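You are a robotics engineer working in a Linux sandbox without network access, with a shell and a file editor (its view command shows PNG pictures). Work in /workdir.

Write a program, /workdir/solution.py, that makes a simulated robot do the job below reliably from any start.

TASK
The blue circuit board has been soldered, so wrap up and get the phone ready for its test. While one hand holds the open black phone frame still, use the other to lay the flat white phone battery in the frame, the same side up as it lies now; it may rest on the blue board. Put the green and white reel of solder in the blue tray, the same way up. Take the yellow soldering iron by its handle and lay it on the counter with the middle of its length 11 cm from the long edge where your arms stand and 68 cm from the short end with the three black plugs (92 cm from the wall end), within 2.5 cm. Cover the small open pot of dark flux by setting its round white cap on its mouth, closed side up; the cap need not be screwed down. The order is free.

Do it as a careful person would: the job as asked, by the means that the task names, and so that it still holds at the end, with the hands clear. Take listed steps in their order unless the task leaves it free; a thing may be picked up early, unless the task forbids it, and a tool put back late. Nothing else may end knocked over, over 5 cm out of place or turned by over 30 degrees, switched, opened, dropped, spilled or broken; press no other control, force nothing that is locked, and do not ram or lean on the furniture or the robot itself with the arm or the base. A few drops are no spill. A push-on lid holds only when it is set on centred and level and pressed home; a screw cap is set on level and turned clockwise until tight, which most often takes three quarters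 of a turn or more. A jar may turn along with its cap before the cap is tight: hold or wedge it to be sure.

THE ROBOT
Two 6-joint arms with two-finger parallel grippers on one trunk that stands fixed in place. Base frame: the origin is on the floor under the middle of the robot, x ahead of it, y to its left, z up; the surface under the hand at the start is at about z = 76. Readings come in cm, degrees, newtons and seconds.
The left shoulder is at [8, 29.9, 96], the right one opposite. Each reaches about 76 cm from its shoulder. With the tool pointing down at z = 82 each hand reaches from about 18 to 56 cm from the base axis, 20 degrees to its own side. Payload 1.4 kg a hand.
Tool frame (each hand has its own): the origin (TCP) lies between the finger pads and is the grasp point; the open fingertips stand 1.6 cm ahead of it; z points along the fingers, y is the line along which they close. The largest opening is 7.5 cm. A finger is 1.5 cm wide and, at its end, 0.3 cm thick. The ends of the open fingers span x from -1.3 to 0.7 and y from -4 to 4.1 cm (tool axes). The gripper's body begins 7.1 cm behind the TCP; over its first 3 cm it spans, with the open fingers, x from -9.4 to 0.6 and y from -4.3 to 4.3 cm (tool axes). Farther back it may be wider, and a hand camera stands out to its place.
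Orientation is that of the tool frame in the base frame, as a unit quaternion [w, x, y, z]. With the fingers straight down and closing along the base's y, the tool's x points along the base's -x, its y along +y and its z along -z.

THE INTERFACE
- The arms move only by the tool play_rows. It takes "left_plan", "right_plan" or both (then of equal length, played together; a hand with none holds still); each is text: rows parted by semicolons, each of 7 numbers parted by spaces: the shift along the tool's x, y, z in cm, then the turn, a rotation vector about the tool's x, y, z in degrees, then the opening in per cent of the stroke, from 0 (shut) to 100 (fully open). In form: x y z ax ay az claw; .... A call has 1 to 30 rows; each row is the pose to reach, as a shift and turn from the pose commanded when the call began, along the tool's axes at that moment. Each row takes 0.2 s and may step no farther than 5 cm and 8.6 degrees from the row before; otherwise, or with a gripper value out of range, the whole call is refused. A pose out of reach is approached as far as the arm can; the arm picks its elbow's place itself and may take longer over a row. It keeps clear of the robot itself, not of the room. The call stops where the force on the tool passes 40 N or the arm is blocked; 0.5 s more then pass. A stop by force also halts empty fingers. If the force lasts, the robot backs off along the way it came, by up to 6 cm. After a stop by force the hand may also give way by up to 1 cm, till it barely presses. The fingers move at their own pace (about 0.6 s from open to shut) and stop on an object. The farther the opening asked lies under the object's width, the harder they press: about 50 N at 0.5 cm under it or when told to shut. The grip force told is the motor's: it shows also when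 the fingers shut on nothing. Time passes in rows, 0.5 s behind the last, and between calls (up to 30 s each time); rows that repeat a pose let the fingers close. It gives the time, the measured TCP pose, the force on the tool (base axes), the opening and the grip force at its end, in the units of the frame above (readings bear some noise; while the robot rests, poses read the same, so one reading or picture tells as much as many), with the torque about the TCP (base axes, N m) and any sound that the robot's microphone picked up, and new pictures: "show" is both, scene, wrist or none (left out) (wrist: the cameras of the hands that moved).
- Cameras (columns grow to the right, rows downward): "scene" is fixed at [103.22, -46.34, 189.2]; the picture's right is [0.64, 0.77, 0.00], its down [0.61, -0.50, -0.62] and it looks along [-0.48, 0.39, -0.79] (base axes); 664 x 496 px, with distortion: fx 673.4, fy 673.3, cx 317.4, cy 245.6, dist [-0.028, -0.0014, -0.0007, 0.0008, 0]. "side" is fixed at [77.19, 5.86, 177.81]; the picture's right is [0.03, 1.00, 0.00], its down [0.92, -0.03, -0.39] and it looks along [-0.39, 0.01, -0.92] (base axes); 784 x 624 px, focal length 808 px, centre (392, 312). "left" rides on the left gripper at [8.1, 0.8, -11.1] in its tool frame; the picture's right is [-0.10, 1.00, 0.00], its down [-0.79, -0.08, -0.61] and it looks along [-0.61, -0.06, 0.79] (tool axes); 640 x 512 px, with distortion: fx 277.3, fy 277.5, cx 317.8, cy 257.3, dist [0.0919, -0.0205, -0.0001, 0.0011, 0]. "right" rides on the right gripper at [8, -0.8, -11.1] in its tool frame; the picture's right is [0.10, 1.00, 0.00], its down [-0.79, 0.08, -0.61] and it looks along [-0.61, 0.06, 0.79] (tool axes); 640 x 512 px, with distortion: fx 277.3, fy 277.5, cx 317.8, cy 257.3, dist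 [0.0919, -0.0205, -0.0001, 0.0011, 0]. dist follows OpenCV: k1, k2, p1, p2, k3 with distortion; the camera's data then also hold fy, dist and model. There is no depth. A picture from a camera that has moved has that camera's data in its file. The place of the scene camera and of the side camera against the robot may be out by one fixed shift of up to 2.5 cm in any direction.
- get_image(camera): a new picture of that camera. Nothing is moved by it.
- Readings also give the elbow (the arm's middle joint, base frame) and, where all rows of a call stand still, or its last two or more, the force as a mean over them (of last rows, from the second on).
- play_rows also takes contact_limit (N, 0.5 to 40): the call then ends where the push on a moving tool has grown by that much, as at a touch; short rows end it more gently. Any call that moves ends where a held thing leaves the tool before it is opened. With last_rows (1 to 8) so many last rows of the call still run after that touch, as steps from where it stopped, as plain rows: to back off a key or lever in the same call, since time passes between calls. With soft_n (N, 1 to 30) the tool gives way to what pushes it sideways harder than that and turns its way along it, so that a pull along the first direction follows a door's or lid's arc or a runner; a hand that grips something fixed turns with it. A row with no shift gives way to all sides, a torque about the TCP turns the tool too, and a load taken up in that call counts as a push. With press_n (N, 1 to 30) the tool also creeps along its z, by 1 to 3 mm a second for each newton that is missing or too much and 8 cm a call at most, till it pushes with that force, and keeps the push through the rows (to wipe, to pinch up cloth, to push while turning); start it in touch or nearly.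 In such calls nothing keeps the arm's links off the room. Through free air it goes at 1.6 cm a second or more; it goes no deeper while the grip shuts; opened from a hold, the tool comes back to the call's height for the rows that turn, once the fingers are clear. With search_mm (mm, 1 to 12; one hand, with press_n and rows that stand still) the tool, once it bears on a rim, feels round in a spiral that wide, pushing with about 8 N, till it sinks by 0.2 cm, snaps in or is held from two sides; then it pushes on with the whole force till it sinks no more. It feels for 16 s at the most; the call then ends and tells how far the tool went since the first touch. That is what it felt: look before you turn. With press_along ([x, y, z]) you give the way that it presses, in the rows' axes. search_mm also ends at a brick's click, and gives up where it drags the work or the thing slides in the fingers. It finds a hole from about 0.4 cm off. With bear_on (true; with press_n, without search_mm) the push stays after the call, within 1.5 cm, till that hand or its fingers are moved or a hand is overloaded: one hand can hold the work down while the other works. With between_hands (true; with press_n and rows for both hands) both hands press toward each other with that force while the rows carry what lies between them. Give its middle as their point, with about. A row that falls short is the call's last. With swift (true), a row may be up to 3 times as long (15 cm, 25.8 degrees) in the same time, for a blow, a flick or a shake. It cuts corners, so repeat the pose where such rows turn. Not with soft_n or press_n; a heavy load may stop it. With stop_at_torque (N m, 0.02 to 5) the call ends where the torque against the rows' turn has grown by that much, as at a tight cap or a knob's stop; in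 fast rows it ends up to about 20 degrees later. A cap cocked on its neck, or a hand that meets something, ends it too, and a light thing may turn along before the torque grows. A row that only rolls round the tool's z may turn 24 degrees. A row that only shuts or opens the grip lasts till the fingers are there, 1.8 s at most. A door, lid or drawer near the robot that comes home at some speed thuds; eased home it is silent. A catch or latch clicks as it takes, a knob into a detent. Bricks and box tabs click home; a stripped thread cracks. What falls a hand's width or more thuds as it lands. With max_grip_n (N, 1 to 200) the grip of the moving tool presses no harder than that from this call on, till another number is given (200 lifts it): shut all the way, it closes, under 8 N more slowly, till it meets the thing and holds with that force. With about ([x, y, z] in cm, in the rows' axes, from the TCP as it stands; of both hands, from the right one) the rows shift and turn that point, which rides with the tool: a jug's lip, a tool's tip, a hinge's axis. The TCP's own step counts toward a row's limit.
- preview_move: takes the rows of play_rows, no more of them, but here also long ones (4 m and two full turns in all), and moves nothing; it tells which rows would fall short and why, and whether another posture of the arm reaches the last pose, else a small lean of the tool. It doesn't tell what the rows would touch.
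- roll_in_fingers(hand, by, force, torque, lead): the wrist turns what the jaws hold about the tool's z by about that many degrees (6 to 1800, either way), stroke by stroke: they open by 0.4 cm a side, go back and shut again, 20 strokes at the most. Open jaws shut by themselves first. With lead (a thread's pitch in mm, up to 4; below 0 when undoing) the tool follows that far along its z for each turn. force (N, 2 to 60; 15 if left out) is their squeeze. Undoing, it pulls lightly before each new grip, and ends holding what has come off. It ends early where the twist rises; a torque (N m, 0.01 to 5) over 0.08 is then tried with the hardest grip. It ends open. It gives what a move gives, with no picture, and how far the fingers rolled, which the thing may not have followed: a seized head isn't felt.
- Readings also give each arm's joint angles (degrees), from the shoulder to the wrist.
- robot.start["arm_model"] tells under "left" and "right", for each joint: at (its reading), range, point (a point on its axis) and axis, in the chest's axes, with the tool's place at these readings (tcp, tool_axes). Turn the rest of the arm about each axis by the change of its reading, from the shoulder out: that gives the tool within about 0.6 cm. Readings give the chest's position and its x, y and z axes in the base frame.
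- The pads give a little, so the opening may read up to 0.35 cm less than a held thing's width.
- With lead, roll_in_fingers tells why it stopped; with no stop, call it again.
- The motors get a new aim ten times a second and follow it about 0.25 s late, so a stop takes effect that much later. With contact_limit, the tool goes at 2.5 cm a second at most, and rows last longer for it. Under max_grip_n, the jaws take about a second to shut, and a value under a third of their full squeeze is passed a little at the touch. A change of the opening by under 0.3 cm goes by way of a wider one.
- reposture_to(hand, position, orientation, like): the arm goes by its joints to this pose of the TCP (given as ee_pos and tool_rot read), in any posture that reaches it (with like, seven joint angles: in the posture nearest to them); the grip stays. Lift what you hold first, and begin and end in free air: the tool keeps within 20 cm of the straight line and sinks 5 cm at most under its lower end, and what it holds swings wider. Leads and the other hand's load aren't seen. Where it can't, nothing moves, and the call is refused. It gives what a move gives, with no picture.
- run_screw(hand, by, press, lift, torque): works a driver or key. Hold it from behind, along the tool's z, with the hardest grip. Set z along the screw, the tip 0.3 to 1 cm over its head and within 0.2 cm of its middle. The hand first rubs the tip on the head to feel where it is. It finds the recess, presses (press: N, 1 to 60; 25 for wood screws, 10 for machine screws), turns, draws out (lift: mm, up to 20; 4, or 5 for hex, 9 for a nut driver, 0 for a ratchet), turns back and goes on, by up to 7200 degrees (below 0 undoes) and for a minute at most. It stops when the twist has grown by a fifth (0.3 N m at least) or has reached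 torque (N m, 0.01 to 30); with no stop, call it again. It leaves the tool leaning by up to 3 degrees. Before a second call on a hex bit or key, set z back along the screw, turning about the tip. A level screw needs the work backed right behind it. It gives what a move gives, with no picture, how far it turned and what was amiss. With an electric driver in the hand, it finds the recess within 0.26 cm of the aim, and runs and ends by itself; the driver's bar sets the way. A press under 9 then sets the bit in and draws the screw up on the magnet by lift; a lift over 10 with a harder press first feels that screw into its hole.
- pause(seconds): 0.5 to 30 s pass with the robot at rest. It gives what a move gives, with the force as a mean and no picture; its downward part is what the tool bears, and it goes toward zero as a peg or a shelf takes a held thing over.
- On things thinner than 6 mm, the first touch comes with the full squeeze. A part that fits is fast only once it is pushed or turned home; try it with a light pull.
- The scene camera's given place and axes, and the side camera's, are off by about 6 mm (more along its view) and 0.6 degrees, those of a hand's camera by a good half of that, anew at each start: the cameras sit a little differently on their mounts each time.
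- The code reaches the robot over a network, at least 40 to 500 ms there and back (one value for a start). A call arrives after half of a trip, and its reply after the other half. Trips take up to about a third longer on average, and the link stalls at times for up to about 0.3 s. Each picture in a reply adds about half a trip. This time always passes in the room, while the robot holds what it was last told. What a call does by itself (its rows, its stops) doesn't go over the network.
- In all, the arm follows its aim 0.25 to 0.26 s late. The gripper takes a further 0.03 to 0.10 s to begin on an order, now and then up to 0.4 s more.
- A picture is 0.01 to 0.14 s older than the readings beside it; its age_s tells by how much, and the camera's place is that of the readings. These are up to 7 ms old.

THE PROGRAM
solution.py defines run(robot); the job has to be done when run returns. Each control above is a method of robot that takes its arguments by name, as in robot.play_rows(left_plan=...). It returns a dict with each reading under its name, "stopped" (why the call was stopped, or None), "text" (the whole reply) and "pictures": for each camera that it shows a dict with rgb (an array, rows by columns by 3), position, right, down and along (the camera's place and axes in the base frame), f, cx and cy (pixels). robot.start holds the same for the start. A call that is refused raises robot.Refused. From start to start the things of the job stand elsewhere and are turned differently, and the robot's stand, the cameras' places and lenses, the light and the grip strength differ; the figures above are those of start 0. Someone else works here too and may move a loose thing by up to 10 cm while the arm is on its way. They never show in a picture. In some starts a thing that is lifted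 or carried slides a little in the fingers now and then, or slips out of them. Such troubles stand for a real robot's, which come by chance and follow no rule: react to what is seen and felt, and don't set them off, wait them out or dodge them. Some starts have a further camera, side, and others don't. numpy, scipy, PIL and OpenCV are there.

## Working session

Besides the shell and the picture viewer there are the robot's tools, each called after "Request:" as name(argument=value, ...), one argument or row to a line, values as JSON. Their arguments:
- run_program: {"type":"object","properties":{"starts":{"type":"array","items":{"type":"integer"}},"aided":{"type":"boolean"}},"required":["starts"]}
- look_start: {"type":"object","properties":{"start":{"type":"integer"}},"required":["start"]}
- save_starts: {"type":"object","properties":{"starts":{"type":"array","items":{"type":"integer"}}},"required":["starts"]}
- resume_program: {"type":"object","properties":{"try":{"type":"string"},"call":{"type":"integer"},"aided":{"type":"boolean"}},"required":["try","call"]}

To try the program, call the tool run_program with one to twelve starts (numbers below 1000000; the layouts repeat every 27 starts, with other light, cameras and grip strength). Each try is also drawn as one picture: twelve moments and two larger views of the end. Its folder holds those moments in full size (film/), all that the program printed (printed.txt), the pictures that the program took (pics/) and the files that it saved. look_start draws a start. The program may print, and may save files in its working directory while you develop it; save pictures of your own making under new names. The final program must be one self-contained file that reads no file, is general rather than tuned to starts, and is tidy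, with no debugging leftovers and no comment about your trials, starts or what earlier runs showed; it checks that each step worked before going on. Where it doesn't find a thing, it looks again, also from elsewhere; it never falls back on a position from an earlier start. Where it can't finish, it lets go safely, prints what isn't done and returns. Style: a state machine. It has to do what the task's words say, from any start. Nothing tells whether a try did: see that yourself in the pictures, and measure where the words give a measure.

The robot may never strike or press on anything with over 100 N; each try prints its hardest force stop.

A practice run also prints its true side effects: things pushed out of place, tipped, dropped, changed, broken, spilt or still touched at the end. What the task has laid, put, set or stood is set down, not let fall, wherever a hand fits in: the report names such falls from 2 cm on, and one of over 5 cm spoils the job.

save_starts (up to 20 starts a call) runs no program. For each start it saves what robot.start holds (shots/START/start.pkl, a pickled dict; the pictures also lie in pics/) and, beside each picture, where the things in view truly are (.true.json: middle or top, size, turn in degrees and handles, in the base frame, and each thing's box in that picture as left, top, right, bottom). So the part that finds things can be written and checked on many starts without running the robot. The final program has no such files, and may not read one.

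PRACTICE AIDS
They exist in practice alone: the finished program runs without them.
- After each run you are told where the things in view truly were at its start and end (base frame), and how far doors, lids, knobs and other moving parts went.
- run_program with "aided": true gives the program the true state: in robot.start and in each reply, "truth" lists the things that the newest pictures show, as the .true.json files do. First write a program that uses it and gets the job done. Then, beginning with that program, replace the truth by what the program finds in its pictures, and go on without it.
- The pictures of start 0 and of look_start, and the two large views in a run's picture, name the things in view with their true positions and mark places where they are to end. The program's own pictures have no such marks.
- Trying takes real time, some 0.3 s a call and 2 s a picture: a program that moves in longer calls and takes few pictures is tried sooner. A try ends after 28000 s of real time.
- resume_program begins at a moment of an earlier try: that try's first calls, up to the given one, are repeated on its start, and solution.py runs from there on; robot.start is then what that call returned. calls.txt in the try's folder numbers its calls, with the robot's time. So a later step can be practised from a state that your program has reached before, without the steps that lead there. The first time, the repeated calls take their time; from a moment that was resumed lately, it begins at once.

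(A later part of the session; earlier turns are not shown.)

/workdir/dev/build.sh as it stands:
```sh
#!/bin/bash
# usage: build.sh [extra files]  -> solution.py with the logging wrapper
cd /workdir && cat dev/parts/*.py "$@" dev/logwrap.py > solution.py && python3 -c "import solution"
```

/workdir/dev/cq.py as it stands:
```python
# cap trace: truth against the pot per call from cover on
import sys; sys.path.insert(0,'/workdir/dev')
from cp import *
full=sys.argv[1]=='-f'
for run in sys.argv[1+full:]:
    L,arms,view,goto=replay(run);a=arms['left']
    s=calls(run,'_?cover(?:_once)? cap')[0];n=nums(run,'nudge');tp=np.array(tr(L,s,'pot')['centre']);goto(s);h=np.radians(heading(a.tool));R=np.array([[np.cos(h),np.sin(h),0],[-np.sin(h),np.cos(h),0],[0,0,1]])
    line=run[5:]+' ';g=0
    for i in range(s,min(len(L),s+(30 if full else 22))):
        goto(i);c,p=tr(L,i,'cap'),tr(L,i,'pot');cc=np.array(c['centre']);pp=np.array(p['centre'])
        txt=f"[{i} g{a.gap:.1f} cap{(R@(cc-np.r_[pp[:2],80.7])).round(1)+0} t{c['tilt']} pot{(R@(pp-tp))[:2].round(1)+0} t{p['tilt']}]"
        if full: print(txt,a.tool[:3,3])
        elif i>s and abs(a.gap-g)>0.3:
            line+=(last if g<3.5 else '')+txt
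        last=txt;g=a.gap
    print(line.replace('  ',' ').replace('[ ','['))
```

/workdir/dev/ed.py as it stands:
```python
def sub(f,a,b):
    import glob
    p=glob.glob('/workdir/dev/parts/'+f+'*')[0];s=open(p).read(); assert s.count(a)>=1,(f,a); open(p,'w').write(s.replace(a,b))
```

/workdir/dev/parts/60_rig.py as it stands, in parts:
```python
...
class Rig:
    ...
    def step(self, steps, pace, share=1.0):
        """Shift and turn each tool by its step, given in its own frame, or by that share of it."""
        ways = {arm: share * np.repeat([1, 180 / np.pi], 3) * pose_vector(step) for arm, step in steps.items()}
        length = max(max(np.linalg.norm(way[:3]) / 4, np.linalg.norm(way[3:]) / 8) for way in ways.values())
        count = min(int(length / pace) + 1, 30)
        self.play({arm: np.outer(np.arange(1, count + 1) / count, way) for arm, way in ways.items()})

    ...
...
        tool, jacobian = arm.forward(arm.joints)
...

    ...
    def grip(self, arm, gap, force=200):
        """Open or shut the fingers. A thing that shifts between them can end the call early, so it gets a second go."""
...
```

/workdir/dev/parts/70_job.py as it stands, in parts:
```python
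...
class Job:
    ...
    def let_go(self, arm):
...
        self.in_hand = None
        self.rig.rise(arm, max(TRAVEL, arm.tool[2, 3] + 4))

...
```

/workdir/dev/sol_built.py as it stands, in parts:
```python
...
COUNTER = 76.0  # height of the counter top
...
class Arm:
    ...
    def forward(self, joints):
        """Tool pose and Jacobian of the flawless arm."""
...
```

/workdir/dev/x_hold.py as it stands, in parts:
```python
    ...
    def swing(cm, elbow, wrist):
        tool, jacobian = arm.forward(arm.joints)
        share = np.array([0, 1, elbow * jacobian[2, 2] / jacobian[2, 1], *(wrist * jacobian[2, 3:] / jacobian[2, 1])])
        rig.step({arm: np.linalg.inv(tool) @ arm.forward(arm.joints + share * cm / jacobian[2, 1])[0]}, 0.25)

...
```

Request:
resume_program(
  try="023_start34",
  call=139,
  aided=true,
)

```text
start 34: the program ran to its end; ended at 431 s after 187 calls; force stops 0; side effects: battery is still touched; picture: runs/024_start34/film.png
truly, at the start (base frame, cm): phone frame middle [49.5, 18.4, 76.3], turned -92.0 degrees; white phone battery middle [47.4, 27.9, 76.6], turned 169.0 degrees; solder reel middle [49.1, -25.1, 77.5], turned 83.0 degrees; blue parts tray top [45.5, -12.0, 76.3], turned -90.0 degrees; yellow soldering iron middle [58.3, 10.1, 77.1], turned 121.0 degrees; repair counter top [54.0, 23.0, 76.0], turned -90.0 degrees; white flux pot cap middle [44.8, 44.0, 76.5], turned -90.0 degrees; small flux pot middle [55.1, 37.0, 78.3], turned 73.0 degrees; blue circuit board middle [50.1, 19.9, 76.4], turned -94.0 degrees; blue parts tray middle [45.5, -12.0, 76.8], turned -90.0 degrees; yellow cord middle [46.9, 39.0, 76.7]; tiny port board middle [54.3, 21.3, 76.1], turned -90.0 degrees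; black speaker module middle [58.5, 26.8, 76.2], turned -77.0 degrees; metal shield plate middle [55.2, -7.5, 76.5], turned -128.0 degrees; green precision screwdriver middle [53.0, 43.2, 76.6], turned -25.0 degrees; green charging board middle [60.2, 28.7, 76.1], turned -58.0 degrees
truly, at the end (base frame, cm): phone frame middle [51.8, 22.3, 76.3], turned -90.0 degrees; white phone battery middle [50.4, 29.7, 80.0], turned 88.0 degrees; solder reel middle [47.1, -11.9, 77.9], turned 83.0 degrees; blue parts tray top [45.5, -12.0, 76.3], turned -90.0 degrees; yellow soldering iron middle [51.8, 1.0, 77.1], turned -171.0 degrees; repair counter top [54.0, 23.0, 76.0], turned -90.0 degrees; white flux pot cap middle [44.8, 44.0, 76.5], turned -90.0 degrees; small flux pot middle [55.1, 37.0, 78.3], turned 73.0 degrees; blue circuit board middle [52.4, 23.7, 76.4], turned -92.0 degrees; black speaker module middle [58.5, 26.8, 76.2], turned -77.0 degrees; green charging board middle [60.2, 28.7, 76.1], turned -58.0 degrees; tiny port board middle [56.4, 21.8, 76.1], turned -90.0 degrees; yellow cord middle [47.6, 39.8, 76.7]; burnt brown sponge middle [62.0, 24.1, 77.0]; green precision screwdriver middle [53.0, 43.2, 76.6], turned -25.0 degrees; black antenna cover middle [65.5, 31.1, 76.2], turned -117.0 degrees
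truly, parts that move: warmer key slides from 0 (shut) to 2 (open) mm: -0 at the start, -0 to -0 on the way, -0 at the end
[1] [[-42. -11. -23. -15.  13.  -1.]
 [ 42.  -9. -19. -12. -10.   4.]
 [  0. -57. -36. -13.  -4.   2.]]
[21] 2 0 0 h 0.02 F [-2. -2.  6.] touch [0.2 0.2 1. ] press [0.2 0.4 0. ] tip [ 0.35  0.29 -0.1 ] release [ 0.  -0.1  0. ] tip [-0.25 -0.09  0.33]
[39] 1.7 0.5 0 h 0.02 F [-4. -3.  7.] touch [0.3 0.3 0. ] press [0.2 0.3 1. ] tip [ 0.28  0.2  -0.12] release [-0.1 -0.1 -1. ] tip [-0.11 -0.03  0.37]
[56] 1.7 1.0 0 h 0.17 F [-0. -0.  5.] touch [0.1 0.1 1. ] press [0.2 0.3 0. ] tip [ 0.16  0.24 -0.23] release [0. 0. 0.] tip [ 0.05 -0.08  0.35]
[73] 1.7 0.5 3 h 0.08 F [-2. -3.  6.] touch [0.  0.1 0. ] press [0.1 0.  0. ] tip [ 0.05 -0.04 -0.14] release [0. 0. 0.] tip [0.   0.08 0.35]
[93] 1.7 1.0 3 h 0.06 F [-1. -1.  7.] touch [0.1 0.2 0. ] press [0.1 0.1 0. ] tip [ 0.01  0.07 -0.17] release [0. 0. 0.] tip [0.11 0.15 0.39]
[115] 2 0 0 h 0.06 F [-2. -2.  5.] touch [0.2 0.4 1. ] press [0.1 0.2 0. ] tip [ 0.08  0.07 -0.15] release [-0.1 -0.2  0. ] tip [-0.08 -0.07  0.31]
[134] 1.7 0.5 0 h 0.05 F [-5. -3.  6.] touch [0.1 0.2 0. ] press [0.2 0.3 0. ] tip [ 0.12  0.16 -0.12] release [-0.1 -0.1  0. ] tip [-0.02  0.01  0.39]
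[151] 1.7 1.0 0 h 0.12 F [1. 0. 6.] touch [0.1 0.1 0. ] press [0. 0. 0.] tip [-0.06  0.06 -0.15] release [-0.1 -0.1 -1. ] tip [-0.17 -0.05  0.33]
[168] 1.7 0.5 3 h 0.11 F [-1. -1.  6.] touch [0.  0.1 0. ] press [0.1 0.1 1. ] tip [ 0.08  0.1  -0.15] release [ 0.   0.1 -1. ] tip [0.04 0.09 0.4 ]
[187] 1.7 1.0 3 h 0.07 F [0. 1. 6.] touch [0.2 0.2 1. ] press [0.1 0.1 0. ] tip [ 0.11  0.06 -0.15] release [0. 0. 0.] tip [0.06 0.06 0.52]
```

```bash
cd /workdir && python3 - <<'E'
import sys; sys.path.insert(0,'dev')
from ed import sub
sub('60','''    def swing(self, arm, rise):
        """Raise or lower a hand by the shoulder alone. As no other joint stirs, fingertips that press do not slide."""
        tool, jacobian = arm.forward(arm.joints)
        self.step({arm: np.linalg.inv(tool) @ arm.forward(arm.joints + (0, rise / jacobian[2, 1], 0, 0, 0, 0))[0]}, 0.25)
''','''    def bear(self, arm, depth, give=GIVE):
        """Press down harder, or ease off. Each joint's aim turns as far as the load bends it, so the fingertips do not slide."""
        tool, jacobian = arm.forward(arm.joints)
        joints = arm.joints - depth * np.multiply(give, jacobian[2]) / jacobian[2, 1] ** 2
        self.step({arm: np.linalg.inv(tool) @ arm.forward(joints)[0]}, 0.25)
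''')
sub('60','''TRAVEL = COUNTER + 10 ''','''GIVE = (0, 1, 1, 3, 3, 3)  # how soft each joint is, against the shoulder
PRESS = 1.8  # how far a hand that holds a thing down is aimed below it: some 6 N
TRAVEL = COUNTER + 10 ''')
sub('70','rig.swing(arm, -2.0)','rig.bear(arm, PRESS)')
sub('70','''            self.rig.swing(self.rig.right, 4.7)
''','''            self.rig.bear(self.rig.right, -PRESS)
            self.rig.bear(self.rig.right, -2.7, give=(0, 1, 0, 0, 0, 0))  # the shoulder alone lifts the hand off
''')
sub('70','''    def let_go(self, arm):
        self.rig.grip(arm, arm.gap + 1.2)''','''    def let_go(self, arm):
        self.rig.grip(arm, arm.gap + (0.8 if self.pressing else 1.2))''')
E
dev/build.sh && sed -n '/^class Job/,$p' dev/parts/70_job.py | grep -n "pressing"
```

```text
9:        self.surveys, self.reviews, self.calibrated, self.pressing = 0, 0, False, False
163:        self.pressing = True
182:        self.rig.grip(arm, arm.gap + (0.8 if self.pressing else 1.2))
187:        if self.pressing:
188:            self.pressing = False
```

Request:
run_program(
  starts=[200,201,202,203,204,205,206,207,208,209,210,211],
  aided=true,
)

```text
start 200: the program ran to its end; ended at 391 s after 257 calls; force stops 0; side effects: none; picture: runs/025_start200/film.png
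truly, at the start (base frame, cm): phone frame middle [54.5, 13.5, 76.3], turned -92.0 degrees; white phone battery middle [52.1, 28.0, 76.3], turned -166.0 degrees; solder reel middle [59.9, -42.1, 77.5], turned 33.0 degrees; blue parts tray top [50.5, -17.0, 76.3], turned -90.0 degrees; yellow soldering iron middle [63.3, 5.1, 77.1], turned 121.0 degrees; repair counter top [59.0, 18.0, 76.0], turned -90.0 degrees; white flux pot cap middle [49.8, 39.0, 76.5], turned -90.0 degrees; small flux pot middle [61.6, 28.2, 78.3], turned 33.0 degrees; blue parts tray middle [50.5, -17.0, 76.8], turned -90.0 degrees; blue circuit board middle [55.1, 14.9, 76.4], turned -94.0 degrees; yellow cord middle [51.9, 34.0, 76.7]; tiny port board middle [59.3, 16.3, 76.1], turned -90.0 degrees; metal shield plate middle [60.2, -12.5, 76.5], turned -128.0 degrees; black speaker module middle [63.5, 21.8, 76.2], turned -77.0 degrees; glass screen guard middle [61.7, -12.0, 76.1], turned -151.0 degrees; black back cover middle [62.4, -12.1, 76.3], turned -128.0 degrees
truly, at the end (base frame, cm): phone frame middle [54.9, 13.8, 76.3], turned -88.0 degrees; white phone battery middle [54.4, 15.0, 76.7], turned 89.0 degrees; solder reel middle [51.7, -17.7, 77.9], turned 34.0 degrees; blue parts tray top [50.5, -17.0, 76.3], turned -90.0 degrees; yellow soldering iron middle [56.5, -4.1, 77.1], turned -171.0 degrees; repair counter top [59.0, 18.0, 76.0], turned -90.0 degrees; white flux pot cap middle [61.6, 28.0, 80.7], turned -71.0 degrees; small flux pot middle [61.6, 28.0, 78.3], turned 32.0 degrees; yellow cord middle [52.6, 34.7, 76.7]; blue parts tray middle [50.5, -17.0, 76.8], turned -90.0 degrees; green precision screwdriver middle [58.0, 38.2, 76.6], turned -25.0 degrees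; cream cord middle [56.6, 47.5, 77.4]; burnt flux crumb middle [58.2, 28.2, 76.1], turned -90.0 degrees; black usb plug middle [50.9, 54.2, 76.3], turned 116.0 degrees; long black lead middle [60.5, 42.5, 76.8]; grey adapter middle [61.8, 46.6, 78.8], turned -106.0 degrees
truly, parts that move: warmer key slides from 0 (shut) to 2 (open) mm: -0 at the start, -0 to -0 on the way, -0 at the end; top steel drawer slides from 0 (shut) to 465 (open) mm: 0 at the start, 0 to 0 on the way, 0 at the end

start 201: the program ran to its end; ended at 504 s after 271 calls; force stops 0; side effects: none; picture: runs/025_start201/film.png
truly, at the start (base frame, cm): phone frame middle [54.5, 13.5, 76.3], turned -92.0 degrees; white phone battery middle [51.2, 28.0, 76.3], turned 29.0 degrees; solder reel middle [51.1, -34.5, 77.5], turned -146.0 degrees; blue parts tray top [50.5, -17.0, 76.3], turned -90.0 degrees; yellow soldering iron middle [63.3, 5.1, 77.1], turned 121.0 degrees; repair counter top [59.0, 18.0, 76.0], turned -90.0 degrees; white flux pot cap middle [49.8, 39.0, 76.5], turned -90.0 degrees; small flux pot middle [62.2, 29.6, 78.3], turned 43.0 degrees; blue parts tray middle [50.5, -17.0, 76.8], turned -90.0 degrees; yellow cord middle [51.9, 33.9, 76.7]; blue circuit board middle [55.1, 14.9, 76.4], turned -94.0 degrees; tiny port board middle [59.3, 16.3, 76.1], turned -90.0 degrees; metal shield plate middle [60.2, -12.5, 76.5], turned -128.0 degrees; green precision screwdriver middle [58.0, 38.2, 76.6], turned -25.0 degrees; black speaker module middle [63.5, 21.8, 76.2], turned -77.0 degrees; glass screen guard middle [61.7, -12.0, 76.1], turned -151.0 degrees
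truly, at the end (base frame, cm): phone frame middle [54.6, 14.0, 76.3], turned -88.0 degrees; white phone battery middle [54.6, 15.1, 76.7], turned -90.0 degrees; solder reel middle [50.6, -15.6, 77.9], turned -145.0 degrees; blue parts tray top [50.5, -17.0, 76.3], turned -90.0 degrees; yellow soldering iron middle [56.9, -3.7, 77.1], turned -171.0 degrees; repair counter top [59.0, 18.0, 76.0], turned -90.0 degrees; white flux pot cap middle [62.1, 29.1, 80.7], turned -67.0 degrees; small flux pot middle [62.1, 29.1, 78.3], turned 44.0 degrees; yellow cord middle [52.7, 34.8, 76.7]; green precision screwdriver middle [58.0, 38.2, 76.6], turned -25.0 degrees; blue parts tray middle [50.5, -17.0, 76.8], turned -90.0 degrees; burnt flux crumb middle [58.2, 28.2, 76.1], turned -90.0 degrees; cream cord middle [56.6, 47.5, 77.4]; black usb plug middle [50.9, 54.2, 76.3], turned 116.0 degrees; long black lead middle [60.5, 42.5, 76.8]; grey adapter middle [61.8, 46.6, 78.8], turned -106.0 degrees
truly, parts that move: warmer key slides from 0 (shut) to 2 (open) mm: -0 at the start, -0 to -0 on the way, -0 at the end
[75] approach: the reel is no longer where it was

start 202: the program ran to its end; ended at 400 s after 245 calls; force stops 0; side effects: none; picture: runs/025_start202/film.png
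truly, at the start (base frame, cm): phone frame middle [49.5, 13.5, 76.3], turned -92.0 degrees; white phone battery middle [45.6, 29.7, 76.3], turned -26.0 degrees; solder reel middle [54.0, -30.6, 77.5], turned -179.0 degrees; blue parts tray top [45.5, -17.0, 76.3], turned -90.0 degrees; yellow soldering iron middle [58.3, 5.1, 77.1], turned 121.0 degrees; repair counter top [54.0, 18.0, 76.0], turned -90.0 degrees; white flux pot cap middle [44.8, 39.0, 76.5], turned -90.0 degrees; small flux pot middle [58.7, 30.4, 78.3], turned -83.0 degrees; blue circuit board middle [50.1, 14.9, 76.4], turned -94.0 degrees; blue parts tray middle [45.5, -17.0, 76.8], turned -90.0 degrees; tiny port board middle [54.3, 16.3, 76.1], turned -90.0 degrees; yellow cord middle [46.9, 33.9, 76.7]; metal shield plate middle [55.2, -12.5, 76.5], turned -128.0 degrees; black speaker module middle [58.5, 21.8, 76.2], turned -77.0 degrees; glass screen guard middle [56.7, -12.0, 76.1], turned -151.0 degrees; black back cover middle [57.4, -12.1, 76.3], turned -128.0 degrees
truly, at the end (base frame, cm): phone frame middle [49.6, 13.8, 76.3], turned -89.0 degrees; white phone battery middle [49.4, 15.0, 76.7], turned -90.0 degrees; solder reel middle [45.8, -15.7, 77.9], turned -180.0 degrees; blue parts tray top [45.5, -17.0, 76.3], turned -90.0 degrees; yellow soldering iron middle [51.4, -3.6, 77.1], turned -171.0 degrees; repair counter top [54.0, 18.0, 76.0], turned -90.0 degrees; white flux pot cap middle [58.8, 30.2, 80.7], turned -124.0 degrees; small flux pot middle [58.8, 30.2, 78.3], turned -83.0 degrees; yellow cord middle [47.5, 34.7, 76.7]; green precision screwdriver middle [53.0, 38.2, 76.6], turned -25.0 degrees; burnt flux crumb middle [53.2, 28.2, 76.1], turned -90.0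 degrees; cream cord middle [51.6, 47.5, 77.4]; blue parts tray middle [45.5, -17.0, 76.8], turned -90.0 degrees; long black lead middle [55.5, 42.5, 76.8]; grey adapter middle [56.8, 46.6, 78.8], turned -106.0 degrees; black usb plug middle [45.9, 54.2, 76.3], turned 116.0 degrees
truly, parts that move: warmer key slides from 0 (shut) to 2 (open) mm: -0 at the start, -0 to -0 on the way, -0 at the end

start 203: the program ran to its end; ended at 489 s after 267 calls; force stops 0; side effects: none; picture: runs/025_start203/film.png
truly, at the start (base frame, cm): phone frame middle [54.5, 13.5, 76.3], turned -92.0 degrees; white phone battery middle [51.5, 27.8, 76.3], turned 101.0 degrees; solder reel middle [60.0, -42.7, 77.5], turned -84.0 degrees; blue parts tray top [53.2, -24.7, 76.3], turned -175.0 degrees; yellow soldering iron middle [63.3, 5.1, 77.1], turned 121.0 degrees; repair counter top [59.0, 18.0, 76.0], turned -90.0 degrees; white flux pot cap middle [49.8, 39.0, 76.5], turned -90.0 degrees; small flux pot middle [62.2, 31.5, 78.3], turned -24.0 degrees; blue circuit board middle [55.1, 14.9, 76.4], turned -94.0 degrees; yellow cord middle [51.9, 34.0, 76.7]; tiny port board middle [59.3, 16.4, 76.1], turned -90.0 degrees; blue parts tray middle [53.2, -24.7, 76.8], turned -175.0 degrees; metal shield plate middle [60.2, -12.5, 76.5], turned -128.0 degrees; black speaker module middle [63.5, 21.8, 76.2], turned -77.0 degrees; green precision screwdriver middle [58.0, 38.2, 76.6], turned -25.0 degrees; glass screen guard middle [61.7, -12.0, 76.1], turned -151.0 degrees
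truly, at the end (base frame, cm): phone frame middle [54.9, 14.1, 76.3], turned -90.0 degrees; white phone battery middle [54.8, 15.1, 76.7], turned 89.0 degrees; solder reel middle [52.9, -24.6, 77.9], turned -84.0 degrees; blue parts tray top [53.2, -24.7, 76.3], turned -175.0 degrees; yellow soldering iron middle [56.1, -3.8, 77.1], turned -179.0 degrees; repair counter top [59.0, 18.0, 76.0], turned -90.0 degrees; white flux pot cap middle [62.3, 31.5, 80.7], turned -73.0 degrees; small flux pot middle [62.3, 31.5, 78.3], turned -24.0 degrees; yellow cord middle [52.4, 34.5, 76.7]; blue parts tray middle [53.2, -24.7, 76.8], turned -175.0 degrees; green precision screwdriver middle [58.0, 38.2, 76.6], turned -25.0 degrees; burnt flux crumb middle [58.2, 28.2, 76.1], turned -90.0 degrees; cream cord middle [56.6, 47.5, 77.4]; black usb plug middle [50.9, 54.2, 76.3], turned 116.0 degrees; long black lead middle [60.5, 42.5, 76.8]; grey adapter middle [61.8, 46.6, 78.8], turned -106.0 degrees
truly, parts that move: warmer key slides from 0 (shut) to 2 (open) mm: -0 at the start, -0 to -0 on the way, -0 at the end; top steel drawer slides from 0 (shut) to 465 (open) mm: 0 at the start, 0 to 0 on the way, 0 at the end

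start 204: the program ran to its end; ended at 412 s after 266 calls; force stops 0; side effects: none; picture: runs/025_start204/film.png
truly, at the start (base frame, cm): phone frame middle [49.5, 13.5, 76.3], turned -92.0 degrees; white phone battery middle [44.6, 26.9, 76.5], turned -73.0 degrees; solder reel middle [45.8, -34.9, 77.5], turned 5.0 degrees; blue parts tray top [45.5, -17.0, 76.3], turned -90.0 degrees; yellow soldering iron middle [58.3, 5.1, 77.1], turned 121.0 degrees; repair counter top [54.0, 18.0, 76.0], turned -90.0 degrees; white flux pot cap middle [44.8, 39.0, 76.5], turned -90.0 degrees; small flux pot middle [59.6, 30.6, 78.3], turned 148.0 degrees; blue parts tray middle [45.5, -17.0, 76.8], turned -90.0 degrees; blue circuit board middle [50.1, 14.9, 76.4], turned -94.0 degrees; yellow cord middle [46.9, 34.0, 76.7]; tiny port board middle [54.3, 16.3, 76.1], turned -90.0 degrees; metal shield plate middle [55.2, -12.5, 76.5], turned -128.0 degrees; glass screen guard middle [56.7, -12.0, 76.1], turned -151.0 degrees; black speaker module middle [58.5, 21.8, 76.2], turned -77.0 degrees; green precision screwdriver middle [53.0, 38.2, 76.6], turned -25.0 degrees
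truly, at the end (base frame, cm): phone frame middle [49.8, 14.0, 76.3], turned -91.0 degrees; white phone battery middle [49.9, 15.3, 76.7], turned -92.0 degrees; solder reel middle [45.9, -18.0, 77.9], turned 5.0 degrees; blue parts tray top [45.5, -17.0, 76.3], turned -90.0 degrees; yellow soldering iron middle [51.5, -3.9, 77.1], turned -172.0 degrees; repair counter top [54.0, 18.0, 76.0], turned -90.0 degrees; white flux pot cap middle [59.7, 30.3, 80.7], turned -107.0 degrees; small flux pot middle [59.7, 30.3, 78.3], turned 148.0 degrees; yellow cord middle [47.6, 34.8, 76.7]; green precision screwdriver middle [53.0, 38.2, 76.6], turned -25.0 degrees; burnt flux crumb middle [53.2, 28.2, 76.1], turned -90.0 degrees; cream cord middle [51.6, 47.5, 77.4]; blue parts tray middle [45.5, -17.0, 76.8], turned -90.0 degrees; long black lead middle [55.5, 42.5, 76.8]; grey adapter middle [56.8, 46.6, 78.8], turned -106.0 degrees; thin black wire middle [57.8, 38.2, 76.2]
truly, parts that move: warmer key slides from 0 (shut) to 2 (open) mm: -0 at the start, -0 to -0 on the way, -0 at the end
[72] approach: the reel is no longer where it was

start 205: the program ran to its end; ended at 387 s after 253 calls; force stops 0; side effects: none; picture: runs/025_start205/film.png
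truly, at the start (base frame, cm): phone frame middle [49.5, 13.5, 76.3], turned -92.0 degrees; white phone battery middle [47.4, 26.7, 76.3], turned 175.0 degrees; solder reel middle [43.9, -45.0, 77.5], turned -34.0 degrees; blue parts tray top [45.5, -17.0, 76.3], turned -90.0 degrees; yellow soldering iron middle [58.3, 5.1, 77.1], turned 121.0 degrees; repair counter top [54.0, 18.0, 76.0], turned -90.0 degrees; white flux pot cap middle [44.8, 39.0, 76.5], turned -90.0 degrees; small flux pot middle [57.5, 30.7, 78.3], turned 46.0 degrees; blue circuit board middle [50.1, 14.9, 76.4], turned -94.0 degrees; blue parts tray middle [45.5, -17.0, 76.8], turned -90.0 degrees; yellow cord middle [46.9, 34.0, 76.7]; tiny port board middle [54.3, 16.4, 76.1], turned -90.0 degrees; metal shield plate middle [55.2, -12.5, 76.5], turned -128.0 degrees; black speaker module middle [58.5, 21.8, 76.2], turned -77.0 degrees; glass screen guard middle [56.7, -12.0, 76.1], turned -151.0 degrees; black back cover middle [57.4, -12.1, 76.3], turned -128.0 degrees
truly, at the end (base frame, cm): phone frame middle [49.6, 13.6, 76.3], turned -91.0 degrees; white phone battery middle [49.8, 15.0, 76.7], turned 89.0 degrees; solder reel middle [45.2, -17.8, 77.9], turned -33.0 degrees; blue parts tray top [45.5, -17.0, 76.3], turned -90.0 degrees; yellow soldering iron middle [51.3, -3.8, 77.1], turned -172.0 degrees; repair counter top [54.0, 18.0, 76.0], turned -90.0 degrees; white flux pot cap middle [57.6, 30.5, 80.7], turned -102.0 degrees; small flux pot middle [57.6, 30.5, 78.3], turned 47.0 degrees; yellow cord middle [47.6, 34.8, 76.7]; green precision screwdriver middle [53.0, 38.2, 76.6], turned -25.0 degrees; burnt flux crumb middle [53.2, 28.2, 76.1], turned -90.0 degrees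; cream cord middle [51.6, 47.5, 77.4]; blue parts tray middle [45.5, -17.0, 76.8], turned -90.0 degrees; long black lead middle [55.5, 42.5, 76.8]; grey adapter middle [56.8, 46.6, 78.8], turned -106.0 degrees; thin black wire middle [57.8, 38.2, 76.2]
truly, parts that move: warmer key slides from 0 (shut) to 2 (open) mm: -0 at the start, -0 to -0 on the way, -0 at the end

start 206: the program ran to its end; ended at 447 s after 270 calls; force stops 0; side effects: none; picture: runs/025_start206/film.png
truly, at the start (base frame, cm): phone frame middle [49.5, 18.5, 76.3], turned -92.0 degrees; white phone battery middle [45.2, 32.6, 76.3], turned -149.0 degrees; solder reel middle [49.2, -29.8, 77.5], turned -54.0 degrees; blue parts tray top [45.5, -12.0, 76.3], turned -90.0 degrees; yellow soldering iron middle [58.3, 10.1, 77.1], turned 121.0 degrees; repair counter top [54.0, 23.0, 76.0], turned -90.0 degrees; white flux pot cap middle [44.8, 44.0, 76.5], turned -90.0 degrees; small flux pot middle [59.7, 36.4, 78.3], turned -64.0 degrees; yellow cord middle [46.8, 39.0, 76.7]; blue circuit board middle [50.1, 19.9, 76.4], turned -94.0 degrees; blue parts tray middle [45.5, -12.0, 76.8], turned -90.0 degrees; tiny port board middle [54.3, 21.3, 76.1], turned -90.0 degrees; green precision screwdriver middle [53.0, 43.2, 76.6], turned -25.0 degrees; black speaker module middle [58.5, 26.8, 76.2], turned -77.0 degrees; green charging board middle [60.2, 28.7, 76.1], turned -58.0 degrees; metal shield plate middle [55.2, -7.5, 76.5], turned -128.0 degrees
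truly, at the end (base frame, cm): phone frame middle [49.7, 18.8, 76.3], turned -90.0 degrees; white phone battery middle [49.6, 20.0, 76.7], turned 89.0 degrees; solder reel middle [44.7, -12.5, 77.9], turned -53.0 degrees; blue parts tray top [45.5, -12.0, 76.3], turned -90.0 degrees; yellow soldering iron middle [51.6, 0.9, 77.1], turned -171.0 degrees; repair counter top [54.0, 23.0, 76.0], turned -90.0 degrees; white flux pot cap middle [60.3, 36.8, 80.7], turned -99.0 degrees; small flux pot middle [60.3, 36.8, 78.3], turned -65.0 degrees; yellow cord middle [47.4, 39.8, 76.7]; burnt flux crumb middle [53.2, 33.2, 76.1], turned -90.0 degrees; green precision screwdriver middle [53.0, 43.2, 76.6], turned -25.0 degrees; blue circuit board middle [50.3, 20.2, 76.4], turned -93.0 degrees; tiny port board middle [54.4, 21.4, 76.1], turned -91.0 degrees; black speaker module middle [58.5, 26.8, 76.2], turned -77.0 degrees; long black lead middle [55.6, 47.7, 76.8]; cream cord middle [51.6, 52.5, 77.4]
truly, parts that move: warmer key slides from 0 (shut) to 2 (open) mm: -0 at the start, -0 to -0 on the way, -0 at the end

start 207: the program ran to its end; ended at 403 s after 249 calls; force stops 0; side effects: none; picture: runs/025_start207/film.png
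truly, at the start (base frame, cm): phone frame middle [54.5, 13.5, 76.3], turned -92.0 degrees; white phone battery middle [49.1, 26.6, 76.3], turned 85.0 degrees; solder reel middle [51.2, -43.0, 77.5], turned -22.0 degrees; blue parts tray top [50.5, -17.0, 76.3], turned -90.0 degrees; yellow soldering iron middle [63.3, 5.1, 77.1], turned 121.0 degrees; repair counter top [59.0, 18.0, 76.0], turned -90.0 degrees; white flux pot cap middle [49.8, 39.0, 76.5], turned -90.0 degrees; small flux pot middle [60.4, 27.6, 78.3], turned 177.0 degrees; blue parts tray middle [50.5, -17.0, 76.8], turned -90.0 degrees; blue circuit board middle [55.1, 14.9, 76.4], turned -94.0 degrees; yellow cord middle [51.9, 34.0, 76.7]; tiny port board middle [59.3, 16.3, 76.1], turned -90.0 degrees; metal shield plate middle [60.2, -12.5, 76.5], turned -128.0 degrees; black speaker module middle [63.5, 21.8, 76.2], turned -77.0 degrees; glass screen guard middle [61.7, -12.0, 76.1], turned -151.0 degrees; green precision screwdriver middle [58.0, 38.2, 76.6], turned -25.0 degrees
truly, at the end (base frame, cm): phone frame middle [54.9, 13.8, 76.3], turned -90.0 degrees; white phone battery middle [55.1, 15.0, 76.7], turned 88.0 degrees; solder reel middle [50.8, -18.2, 77.9], turned -1.0 degrees; blue parts tray top [50.5, -17.0, 76.3], turned -90.0 degrees; yellow soldering iron middle [56.2, -4.4, 77.1], turned -168.0 degrees; repair counter top [59.0, 18.0, 76.0], turned -90.0 degrees; white flux pot cap middle [60.3, 27.4, 80.7], turned -90.0 degrees; small flux pot middle [60.3, 27.4, 78.3], turned 177.0 degrees; yellow cord middle [52.4, 34.8, 76.7]; green precision screwdriver middle [58.0, 38.2, 76.6], turned -25.0 degrees; blue parts tray middle [50.5, -17.0, 76.8], turned -90.0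 degrees; burnt flux crumb middle [58.2, 28.2, 76.1], turned -90.0 degrees; cream cord middle [56.6, 47.5, 77.4]; black usb plug middle [50.9, 54.2, 76.3], turned 116.0 degrees; long black lead middle [60.5, 42.5, 76.8]; grey adapter middle [61.8, 46.6, 78.8], turned -106.0 degrees
truly, parts that move: warmer key slides from 0 (shut) to 2 (open) mm: -0 at the start, -0 to -0 on the way, -0 at the end; top steel drawer slides from 0 (shut) to 465 (open) mm: 0 at the start, 0 to 0 on the way, 0 at the end

start 208: the program ran to its end; ended at 366 s after 240 calls; force stops 0; side effects: none; picture: runs/025_start208/film.png
truly, at the start (base frame, cm): phone frame middle [44.5, 18.5, 76.3], turned -92.0 degrees; white phone battery middle [41.5, 32.2, 76.3], turned -17.0 degrees; solder reel middle [42.6, -30.7, 77.5], turned 58.0 degrees; blue parts tray top [40.5, -12.0, 76.3], turned -90.0 degrees; yellow soldering iron middle [53.3, 10.1, 77.1], turned 121.0 degrees; repair counter top [49.0, 23.0, 76.0], turned -90.0 degrees; white flux pot cap middle [39.8, 44.0, 76.5], turned -90.0 degrees; small flux pot middle [53.5, 35.2, 78.3], turned 86.0 degrees; warmer key middle [58.7, -30.2, 81.6], slid to -0.0 (shut 0.0, open 0.2); blue parts tray middle [40.5, -12.0, 76.8], turned -90.0 degrees; steel pry rod middle [55.8, -20.5, 76.3], turned -108.0 degrees; screen warmer middle [61.2, -39.5, 79.3], turned -90.0 degrees; white wipes box middle [62.2, -20.2, 76.9], turned -112.0 degrees; white wall charger middle [57.0, -12.7, 77.1], turned -105.0 degrees; metal shield plate middle [50.2, -7.5, 76.5], turned -128.0 degrees; glass screen guard middle [51.7, -7.0, 76.1], turned -151.0 degrees
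truly, at the end (base frame, cm): phone frame middle [44.7, 18.7, 76.3], turned -91.0 degrees; white phone battery middle [44.7, 19.8, 76.7], turned -91.0 degrees; solder reel middle [42.0, -12.3, 77.9], turned 59.0 degrees; blue parts tray top [40.5, -12.0, 76.3], turned -90.0 degrees; yellow soldering iron middle [46.4, 1.4, 77.1], turned -171.0 degrees; repair counter top [49.0, 23.0, 76.0], turned -90.0 degrees; white flux pot cap middle [53.5, 35.1, 80.7], turned -96.0 degrees; small flux pot middle [53.5, 35.1, 78.3], turned 87.0 degrees; yellow cord middle [42.6, 39.8, 76.7]; burnt flux crumb middle [48.2, 33.2, 76.1], turned -90.0 degrees; green precision screwdriver middle [48.0, 43.2, 76.6], turned -25.0 degrees; blue circuit board middle [45.3, 20.2, 76.4], turned -94.0 degrees; tiny port board middle [49.3, 21.4, 76.1], turned -90.0 degrees; black speaker module middle [53.5, 26.8, 76.2], turned -77.0 degrees; long black lead middle [50.5, 47.5, 76.8]; thin black wire middle [52.8, 43.2, 76.2]
truly, parts that move: warmer key slides from 0 (shut) to 2 (open) mm: -0 at the start, -0 to -0 on the way, -0 at the end

start 209: the program ran to its end; ended at 398 s after 270 calls; force stops 0; side effects: none; picture: runs/025_start209/film.png
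truly, at the start (base frame, cm): phone frame middle [54.5, 13.5, 76.3], turned -92.0 degrees; white phone battery middle [51.5, 25.2, 76.3], turned -43.0 degrees; solder reel middle [49.0, -40.0, 77.5], turned -6.0 degrees; blue parts tray top [49.5, -19.7, 76.3], turned -91.0 degrees; yellow soldering iron middle [63.3, 5.1, 77.1], turned 121.0 degrees; repair counter top [59.0, 18.0, 76.0], turned -90.0 degrees; white flux pot cap middle [49.8, 39.0, 76.5], turned -90.0 degrees; small flux pot middle [61.1, 30.3, 78.3], turned 139.0 degrees; blue parts tray middle [49.5, -19.7, 76.8], turned -91.0 degrees; blue circuit board middle [55.1, 14.9, 76.4], turned -94.0 degrees; yellow cord middle [51.9, 34.0, 76.7]; tiny port board middle [59.3, 16.3, 76.1], turned -90.0 degrees; metal shield plate middle [60.2, -12.5, 76.5], turned -128.0 degrees; black speaker module middle [63.5, 21.8, 76.2], turned -77.0 degrees; green precision screwdriver middle [58.0, 38.2, 76.6], turned -25.0 degrees; glass screen guard middle [61.7, -12.0, 76.1], turned -151.0 degrees
truly, at the end (base frame, cm): phone frame middle [54.8, 13.8, 76.3], turned -90.0 degrees; white phone battery middle [54.4, 15.1, 76.7], turned -91.0 degrees; solder reel middle [49.6, -20.6, 77.9], turned -5.0 degrees; blue parts tray top [49.5, -19.7, 76.3], turned -91.0 degrees; yellow soldering iron middle [55.7, -4.4, 77.1], turned -169.0 degrees; repair counter top [59.0, 18.0, 76.0], turned -90.0 degrees; white flux pot cap middle [61.2, 30.2, 80.7], turned -64.0 degrees; small flux pot middle [61.2, 30.2, 78.3], turned 140.0 degrees; yellow cord middle [52.4, 34.7, 76.7]; blue parts tray middle [49.5, -19.7, 76.8], turned -91.0 degrees; green precision screwdriver middle [58.0, 38.2, 76.6], turned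 -25.0 degrees; burnt flux crumb middle [58.2, 28.2, 76.1], turned -90.0 degrees; cream cord middle [56.6, 47.5, 77.4]; black usb plug middle [50.9, 54.2, 76.3], turned 116.0 degrees; long black lead middle [60.5, 42.5, 76.8]; blue circuit board middle [55.0, 15.3, 76.4], turned -93.0 degrees
truly, parts that move: warmer key slides from 0 (shut) to 2 (open) mm: -0 at the start, -0 to -0 on the way, -0 at the end

start 210: the program ran to its end; ended at 447 s after 248 calls; force stops 0; side effects: none; picture: runs/025_start210/film.png
truly, at the start (base frame, cm): phone frame middle [49.5, 13.5, 76.3], turned -92.0 degrees; white phone battery middle [45.5, 25.9, 76.3], turned -91.0 degrees; solder reel middle [51.5, -37.8, 77.5], turned -120.0 degrees; blue parts tray top [45.5, -17.0, 76.3], turned -90.0 degrees; yellow soldering iron middle [58.3, 5.1, 77.1], turned 121.0 degrees; repair counter top [54.0, 18.0, 76.0], turned -90.0 degrees; white flux pot cap middle [44.8, 39.0, 76.5], turned -90.0 degrees; small flux pot middle [58.6, 30.6, 78.3], turned 111.0 degrees; blue circuit board middle [50.1, 14.9, 76.4], turned -94.0 degrees; blue parts tray middle [45.5, -17.0, 76.8], turned -90.0 degrees; yellow cord middle [46.9, 34.0, 76.7]; tiny port board middle [54.3, 16.3, 76.1], turned -90.0 degrees; black speaker module middle [58.5, 21.8, 76.2], turned -77.0 degrees; metal shield plate middle [55.2, -12.5, 76.5], turned -128.0 degrees; green precision screwdriver middle [53.0, 38.2, 76.6], turned -25.0 degrees; green charging board middle [60.2, 23.7, 76.1], turned -58.0 degrees
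truly, at the end (base frame, cm): phone frame middle [49.7, 13.8, 76.3], turned -91.0 degrees; white phone battery middle [49.5, 15.2, 76.7], turned -91.0 degrees; solder reel middle [44.8, -16.1, 77.9], turned -119.0 degrees; blue parts tray top [45.5, -17.0, 76.3], turned -90.0 degrees; yellow soldering iron middle [51.4, -3.4, 77.1], turned -171.0 degrees; repair counter top [54.0, 18.0, 76.0], turned -90.0 degrees; white flux pot cap middle [58.6, 30.5, 80.7], turned -110.0 degrees; small flux pot middle [58.6, 30.5, 78.3], turned 111.0 degrees; yellow cord middle [47.6, 34.8, 76.7]; green precision screwdriver middle [53.0, 38.2, 76.6], turned -25.0 degrees; burnt flux crumb middle [53.2, 28.2, 76.1], turned -90.0 degrees; cream cord middle [51.6, 47.5, 77.4]; long black lead middle [55.5, 42.5, 76.8]; blue parts tray middle [45.5, -17.0, 76.8], turned -90.0 degrees; grey adapter middle [56.8, 46.6, 78.8], turned -106.0 degrees; thin black wire middle [57.8, 38.2, 76.2]
truly, parts that move: warmer key slides from 0 (shut) to 2 (open) mm: -0 at the start, -0 to -0 on the way, -0 at the end

start 211: the program ran to its end; ended at 412 s after 247 calls; force stops 0; side effects: none; picture: runs/025_start211/film.png
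truly, at the start (base frame, cm): phone frame middle [44.5, 13.5, 76.3], turned -92.0 degrees; white phone battery middle [44.0, 28.0, 76.3], turned -90.0 degrees; solder reel middle [40.6, -31.4, 77.5], turned 165.0 degrees; blue parts tray top [40.5, -17.0, 76.3], turned -90.0 degrees; yellow soldering iron middle [53.3, 5.1, 77.1], turned 121.0 degrees; repair counter top [49.0, 18.0, 76.0], turned -90.0 degrees; white flux pot cap middle [39.8, 39.0, 76.5], turned -90.0 degrees; small flux pot middle [54.0, 30.6, 78.3], turned 89.0 degrees; blue circuit board middle [45.1, 14.9, 76.4], turned -94.0 degrees; blue parts tray middle [40.5, -17.0, 76.8], turned -90.0 degrees; tiny port board middle [49.3, 16.3, 76.1], turned -90.0 degrees; yellow cord middle [41.9, 34.0, 76.7]; black speaker module middle [53.5, 21.8, 76.2], turned -77.0 degrees; metal shield plate middle [50.2, -12.5, 76.5], turned -128.0 degrees; glass screen guard middle [51.7, -12.0, 76.1], turned -151.0 degrees; black back cover middle [52.4, -12.1, 76.3], turned -128.0 degrees
truly, at the end (base frame, cm): phone frame middle [44.7, 13.9, 76.3], turned -91.0 degrees; white phone battery middle [44.4, 15.1, 76.7], turned -91.0 degrees; solder reel middle [41.0, -15.6, 77.9], turned 163.0 degrees; blue parts tray top [40.5, -17.0, 76.3], turned -90.0 degrees; yellow soldering iron middle [46.5, -3.7, 77.1], turned -171.0 degrees; repair counter top [49.0, 18.0, 76.0], turned -90.0 degrees; white flux pot cap middle [54.0, 30.5, 80.7], turned -93.0 degrees; small flux pot middle [54.0, 30.5, 78.3], turned 89.0 degrees; yellow cord middle [42.6, 34.8, 76.7]; green precision screwdriver middle [48.0, 38.2, 76.6], turned -25.0 degrees; burnt flux crumb middle [48.2, 28.2, 76.1], turned -90.0 degrees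; cream cord middle [46.6, 47.5, 77.4]; long black lead middle [50.5, 42.5, 76.8]; grey adapter middle [51.8, 46.6, 78.8], turned -106.0 degrees; thin black wire middle [52.8, 38.2, 76.2]; warmer key middle [58.7, -35.2, 81.6], slid to -0.0 (shut 0.0, open 0.2)
truly, parts that move: warmer key slides from 0 (shut) to 2 (open) mm: -0 at the start, -0 to -0 on the way, -0 at the end
```

```bash
cd /workdir && cp -r dev/parts dev/bak/b17 && for s in 206 209 203; do echo == $s; grep -v "lower\|rise\|errors\|here" runs/025_start$s/trace.txt | awk -F'[][]' '$2>=200 && $2<=256' | cut -c1-110 | grep -v "choose"; done; python3 dev/cq.py -f runs/025_start206 | sed -n '4,16p'; grep -c "survey" runs/025*/trace.txt | tr '\n' ' '
```

```text
== 206
[204]    height 0.23
[206]    gap 3.40
[206] lift cap
[211] carry cap
[213]    confirm pot 0.58 [-0.05 -0.04] 0
[213] cover cap
[220]    height 0.27 [-0.08  0.07 -0.26]
[221] nudge cap
[223]    nudge [ 0.02 -0.3   0.04]
[229] locate cap
[233]    find pot 0.07 [59.62 38.87 76.1 ] 0.00
[233]    find lid 0.86 [58.84 36.19 80.72] 9.70 [-0.12 -0.12]
[233]    find pot 0.08 [59.62 38.88 76.12] 0.00
[233]    find lid 0.86 [58.84 36.19 80.72] 9.56 [-0.12 -0.12]
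[233] face_cap cap
[233]    heading -40.00 -1.00
[234] nudge cap
[242]    nudge [-0.    0.56  0.08]
[249] locate cap
[253]    find pot 0.02 [60.53 34.68 75.98] -0.00
[253]    find lid 0.89 [59.47 36.84 80.5 ] 1.72 [ 0.03 -0.  ]
[253]    find pot 0.05 [59.99 39.49 76.  ] 0.00
[253]    find lid 0.90 [59.49 36.85 80.47] 1.70 [ 0.03 -0.  ]
[253] review cap
[254] locate iron
== 209
[202]    height -0.21
[204]    gap 3.38
[204] lift cap
[210] carry cap
[212]    confirm pot 0.61 [ 0.07 -0.02] 0
[212] cover cap
[219]    height 0.39 [-0.12  0.12 -0.37]
[220] nudge cap
[222]    nudge [0.05 0.06 0.04]
[229] locate cap
[233]    find pot 0.04 [59.15 32.97 76.04] 0.00
[233]    find lid 0.82 [61.27 31.1  80.59] 9.37 [-0.16  0.03]
[233]    find pot 0.02 [59.26 32.94 76.  ] 0.00
[233]    find lid 0.83 [61.26 31.1  80.6 ] 9.74 [-0.16  0.05]
[233] face_cap cap
[233]    heading 60.00 0.97
[234] nudge cap
[243]    nudge [-0.01 -0.47  0.15]
[249] locate cap
[253]    find pot 0.03 [59.8  32.89 75.97] 0.00
[253]    find lid 0.79 [61.4  31.02 80.43] 1.23 [ 0.02 -0.  ]
[253]    find pot 0.03 [59.82 32.89 75.95] 0.00
[253]    find lid 0.80 [61.33 31.05 80.52] 1.74 [ 0.02 -0.02]
[253] review cap
[254] locate iron
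== 203
[201]    height 0.03
[203]    gap 3.37
[203] lift cap
[208] carry cap
[210]    confirm pot 0.60 [0.01 0.05] 0
[210] cover cap
[216]    height 0.37 [-0.1  -0.09 -0.37]
[217] nudge cap
[220]    nudge [ 0.11 -0.46  0.08]
[226] locate cap
[230]    find pot 0.04 [59.28 32.32 76.07] 0.00
[230]    find lid 0.90 [61.6  31.32 80.68] 11.07 [-0.14 -0.13]
[230]    find pot 0.01 [59.77 33.39 76.04] -0.00
[230]    find lid 0.90 [61.6  31.32 80.68] 11.08 [-0.14 -0.13]
[230] face_cap cap
[230]    heading -40.00 -1.00
[231] nudge cap
[240]    nudge [ 0.01  0.45 -0.07]
[246] locate cap
[250]    find pot 0.01 [59.9  33.35 76.13] -0.00
[250]    find lid 0.92 [61.85 31.63 80.52] 0.71 [ 0.01 -0.  ]
[250]    find pot 0.02 [59.83 33.37 76.09] 0.00
[250]    find lid 0.92 [61.81 31.65 80.56] 0.83 [ 0.01 -0.01]
[250] review cap
[251] locate iron
[255]    find iron 0.87 [55.33 -4.12 76.  ] 178.62
[256] locate reel
[216 g3.4 cap[-0.1  0.   1.7] t0 pot[0. 0.] t0] [58.65 36.27 83.77]
[217 g3.4 cap[-0.2 -0.1  1.4] t1 pot[0. 0.] t0] [58.49 36.35 83.44]
[218 g3.4 cap[-0.2 -0.1  1.1] t0 pot[0. 0.] t0] [58.51 36.32 83.2 ]
[219 g3.4 cap[-0.1 -0.1  1. ] t0 pot[0. 0.] t0] [58.56 36.25 83.04]
[220 g3.4 cap[-0.2 -0.1  0.7] t0 pot[0. 0.] t0] [58.48 36.3  82.7 ]
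[221 g4.0 cap[-0.3  0.   0.2] t13 pot[0. 0.] t0] [58.48 36.29 82.63]
[222 g5.9 cap[-0.3  0.   0.2] t13 pot[0. 0.] t0] [58.48 36.36 82.62]
[223 g5.9 cap[-0.3  0.   0.2] t13 pot[0. 0.] t0] [58.61 35.94 82.39]
[224 g3.7 cap[-0.1 -0.1  0.2] t12 pot[ 0.  -0.1] t0] [58.68 35.97 82.36]
[225 g4.9 cap[-0.1 -0.1  0.2] t12 pot[ 0.  -0.1] t0] [58.67 35.96 82.34]
[226 g4.9 cap[-0.1 -0.1  0.2] t12 pot[ 0.  -0.1] t0] [58.43 35.86 82.32]
[227 g4.9 cap[-0.1 -0.1  0.2] t12 pot[ 0.  -0.1] t0] [58.66 35.97 82.7 ]
[228 g4.9 cap[-0.1 -0.1  0.2] t12 pot[ 0.  -0.1] t0] [58.71 35.99 82.88]
runs/025_start200/trace.txt:1 runs/025_start201/trace.txt:1 runs/025_start202/trace.txt:1 runs/025_start203/trace.txt:1 runs/025_start204/trace.txt:1 runs/025_start205/trace.txt:1 runs/025_start206/trace.txt:1 runs/025_start207/trace.txt:1 runs/025_start208/trace.txt:1 runs/025_start209/trace.txt:1 runs/025_start210/trace.txt:1 runs/025_start211/trace.txt:1 
```

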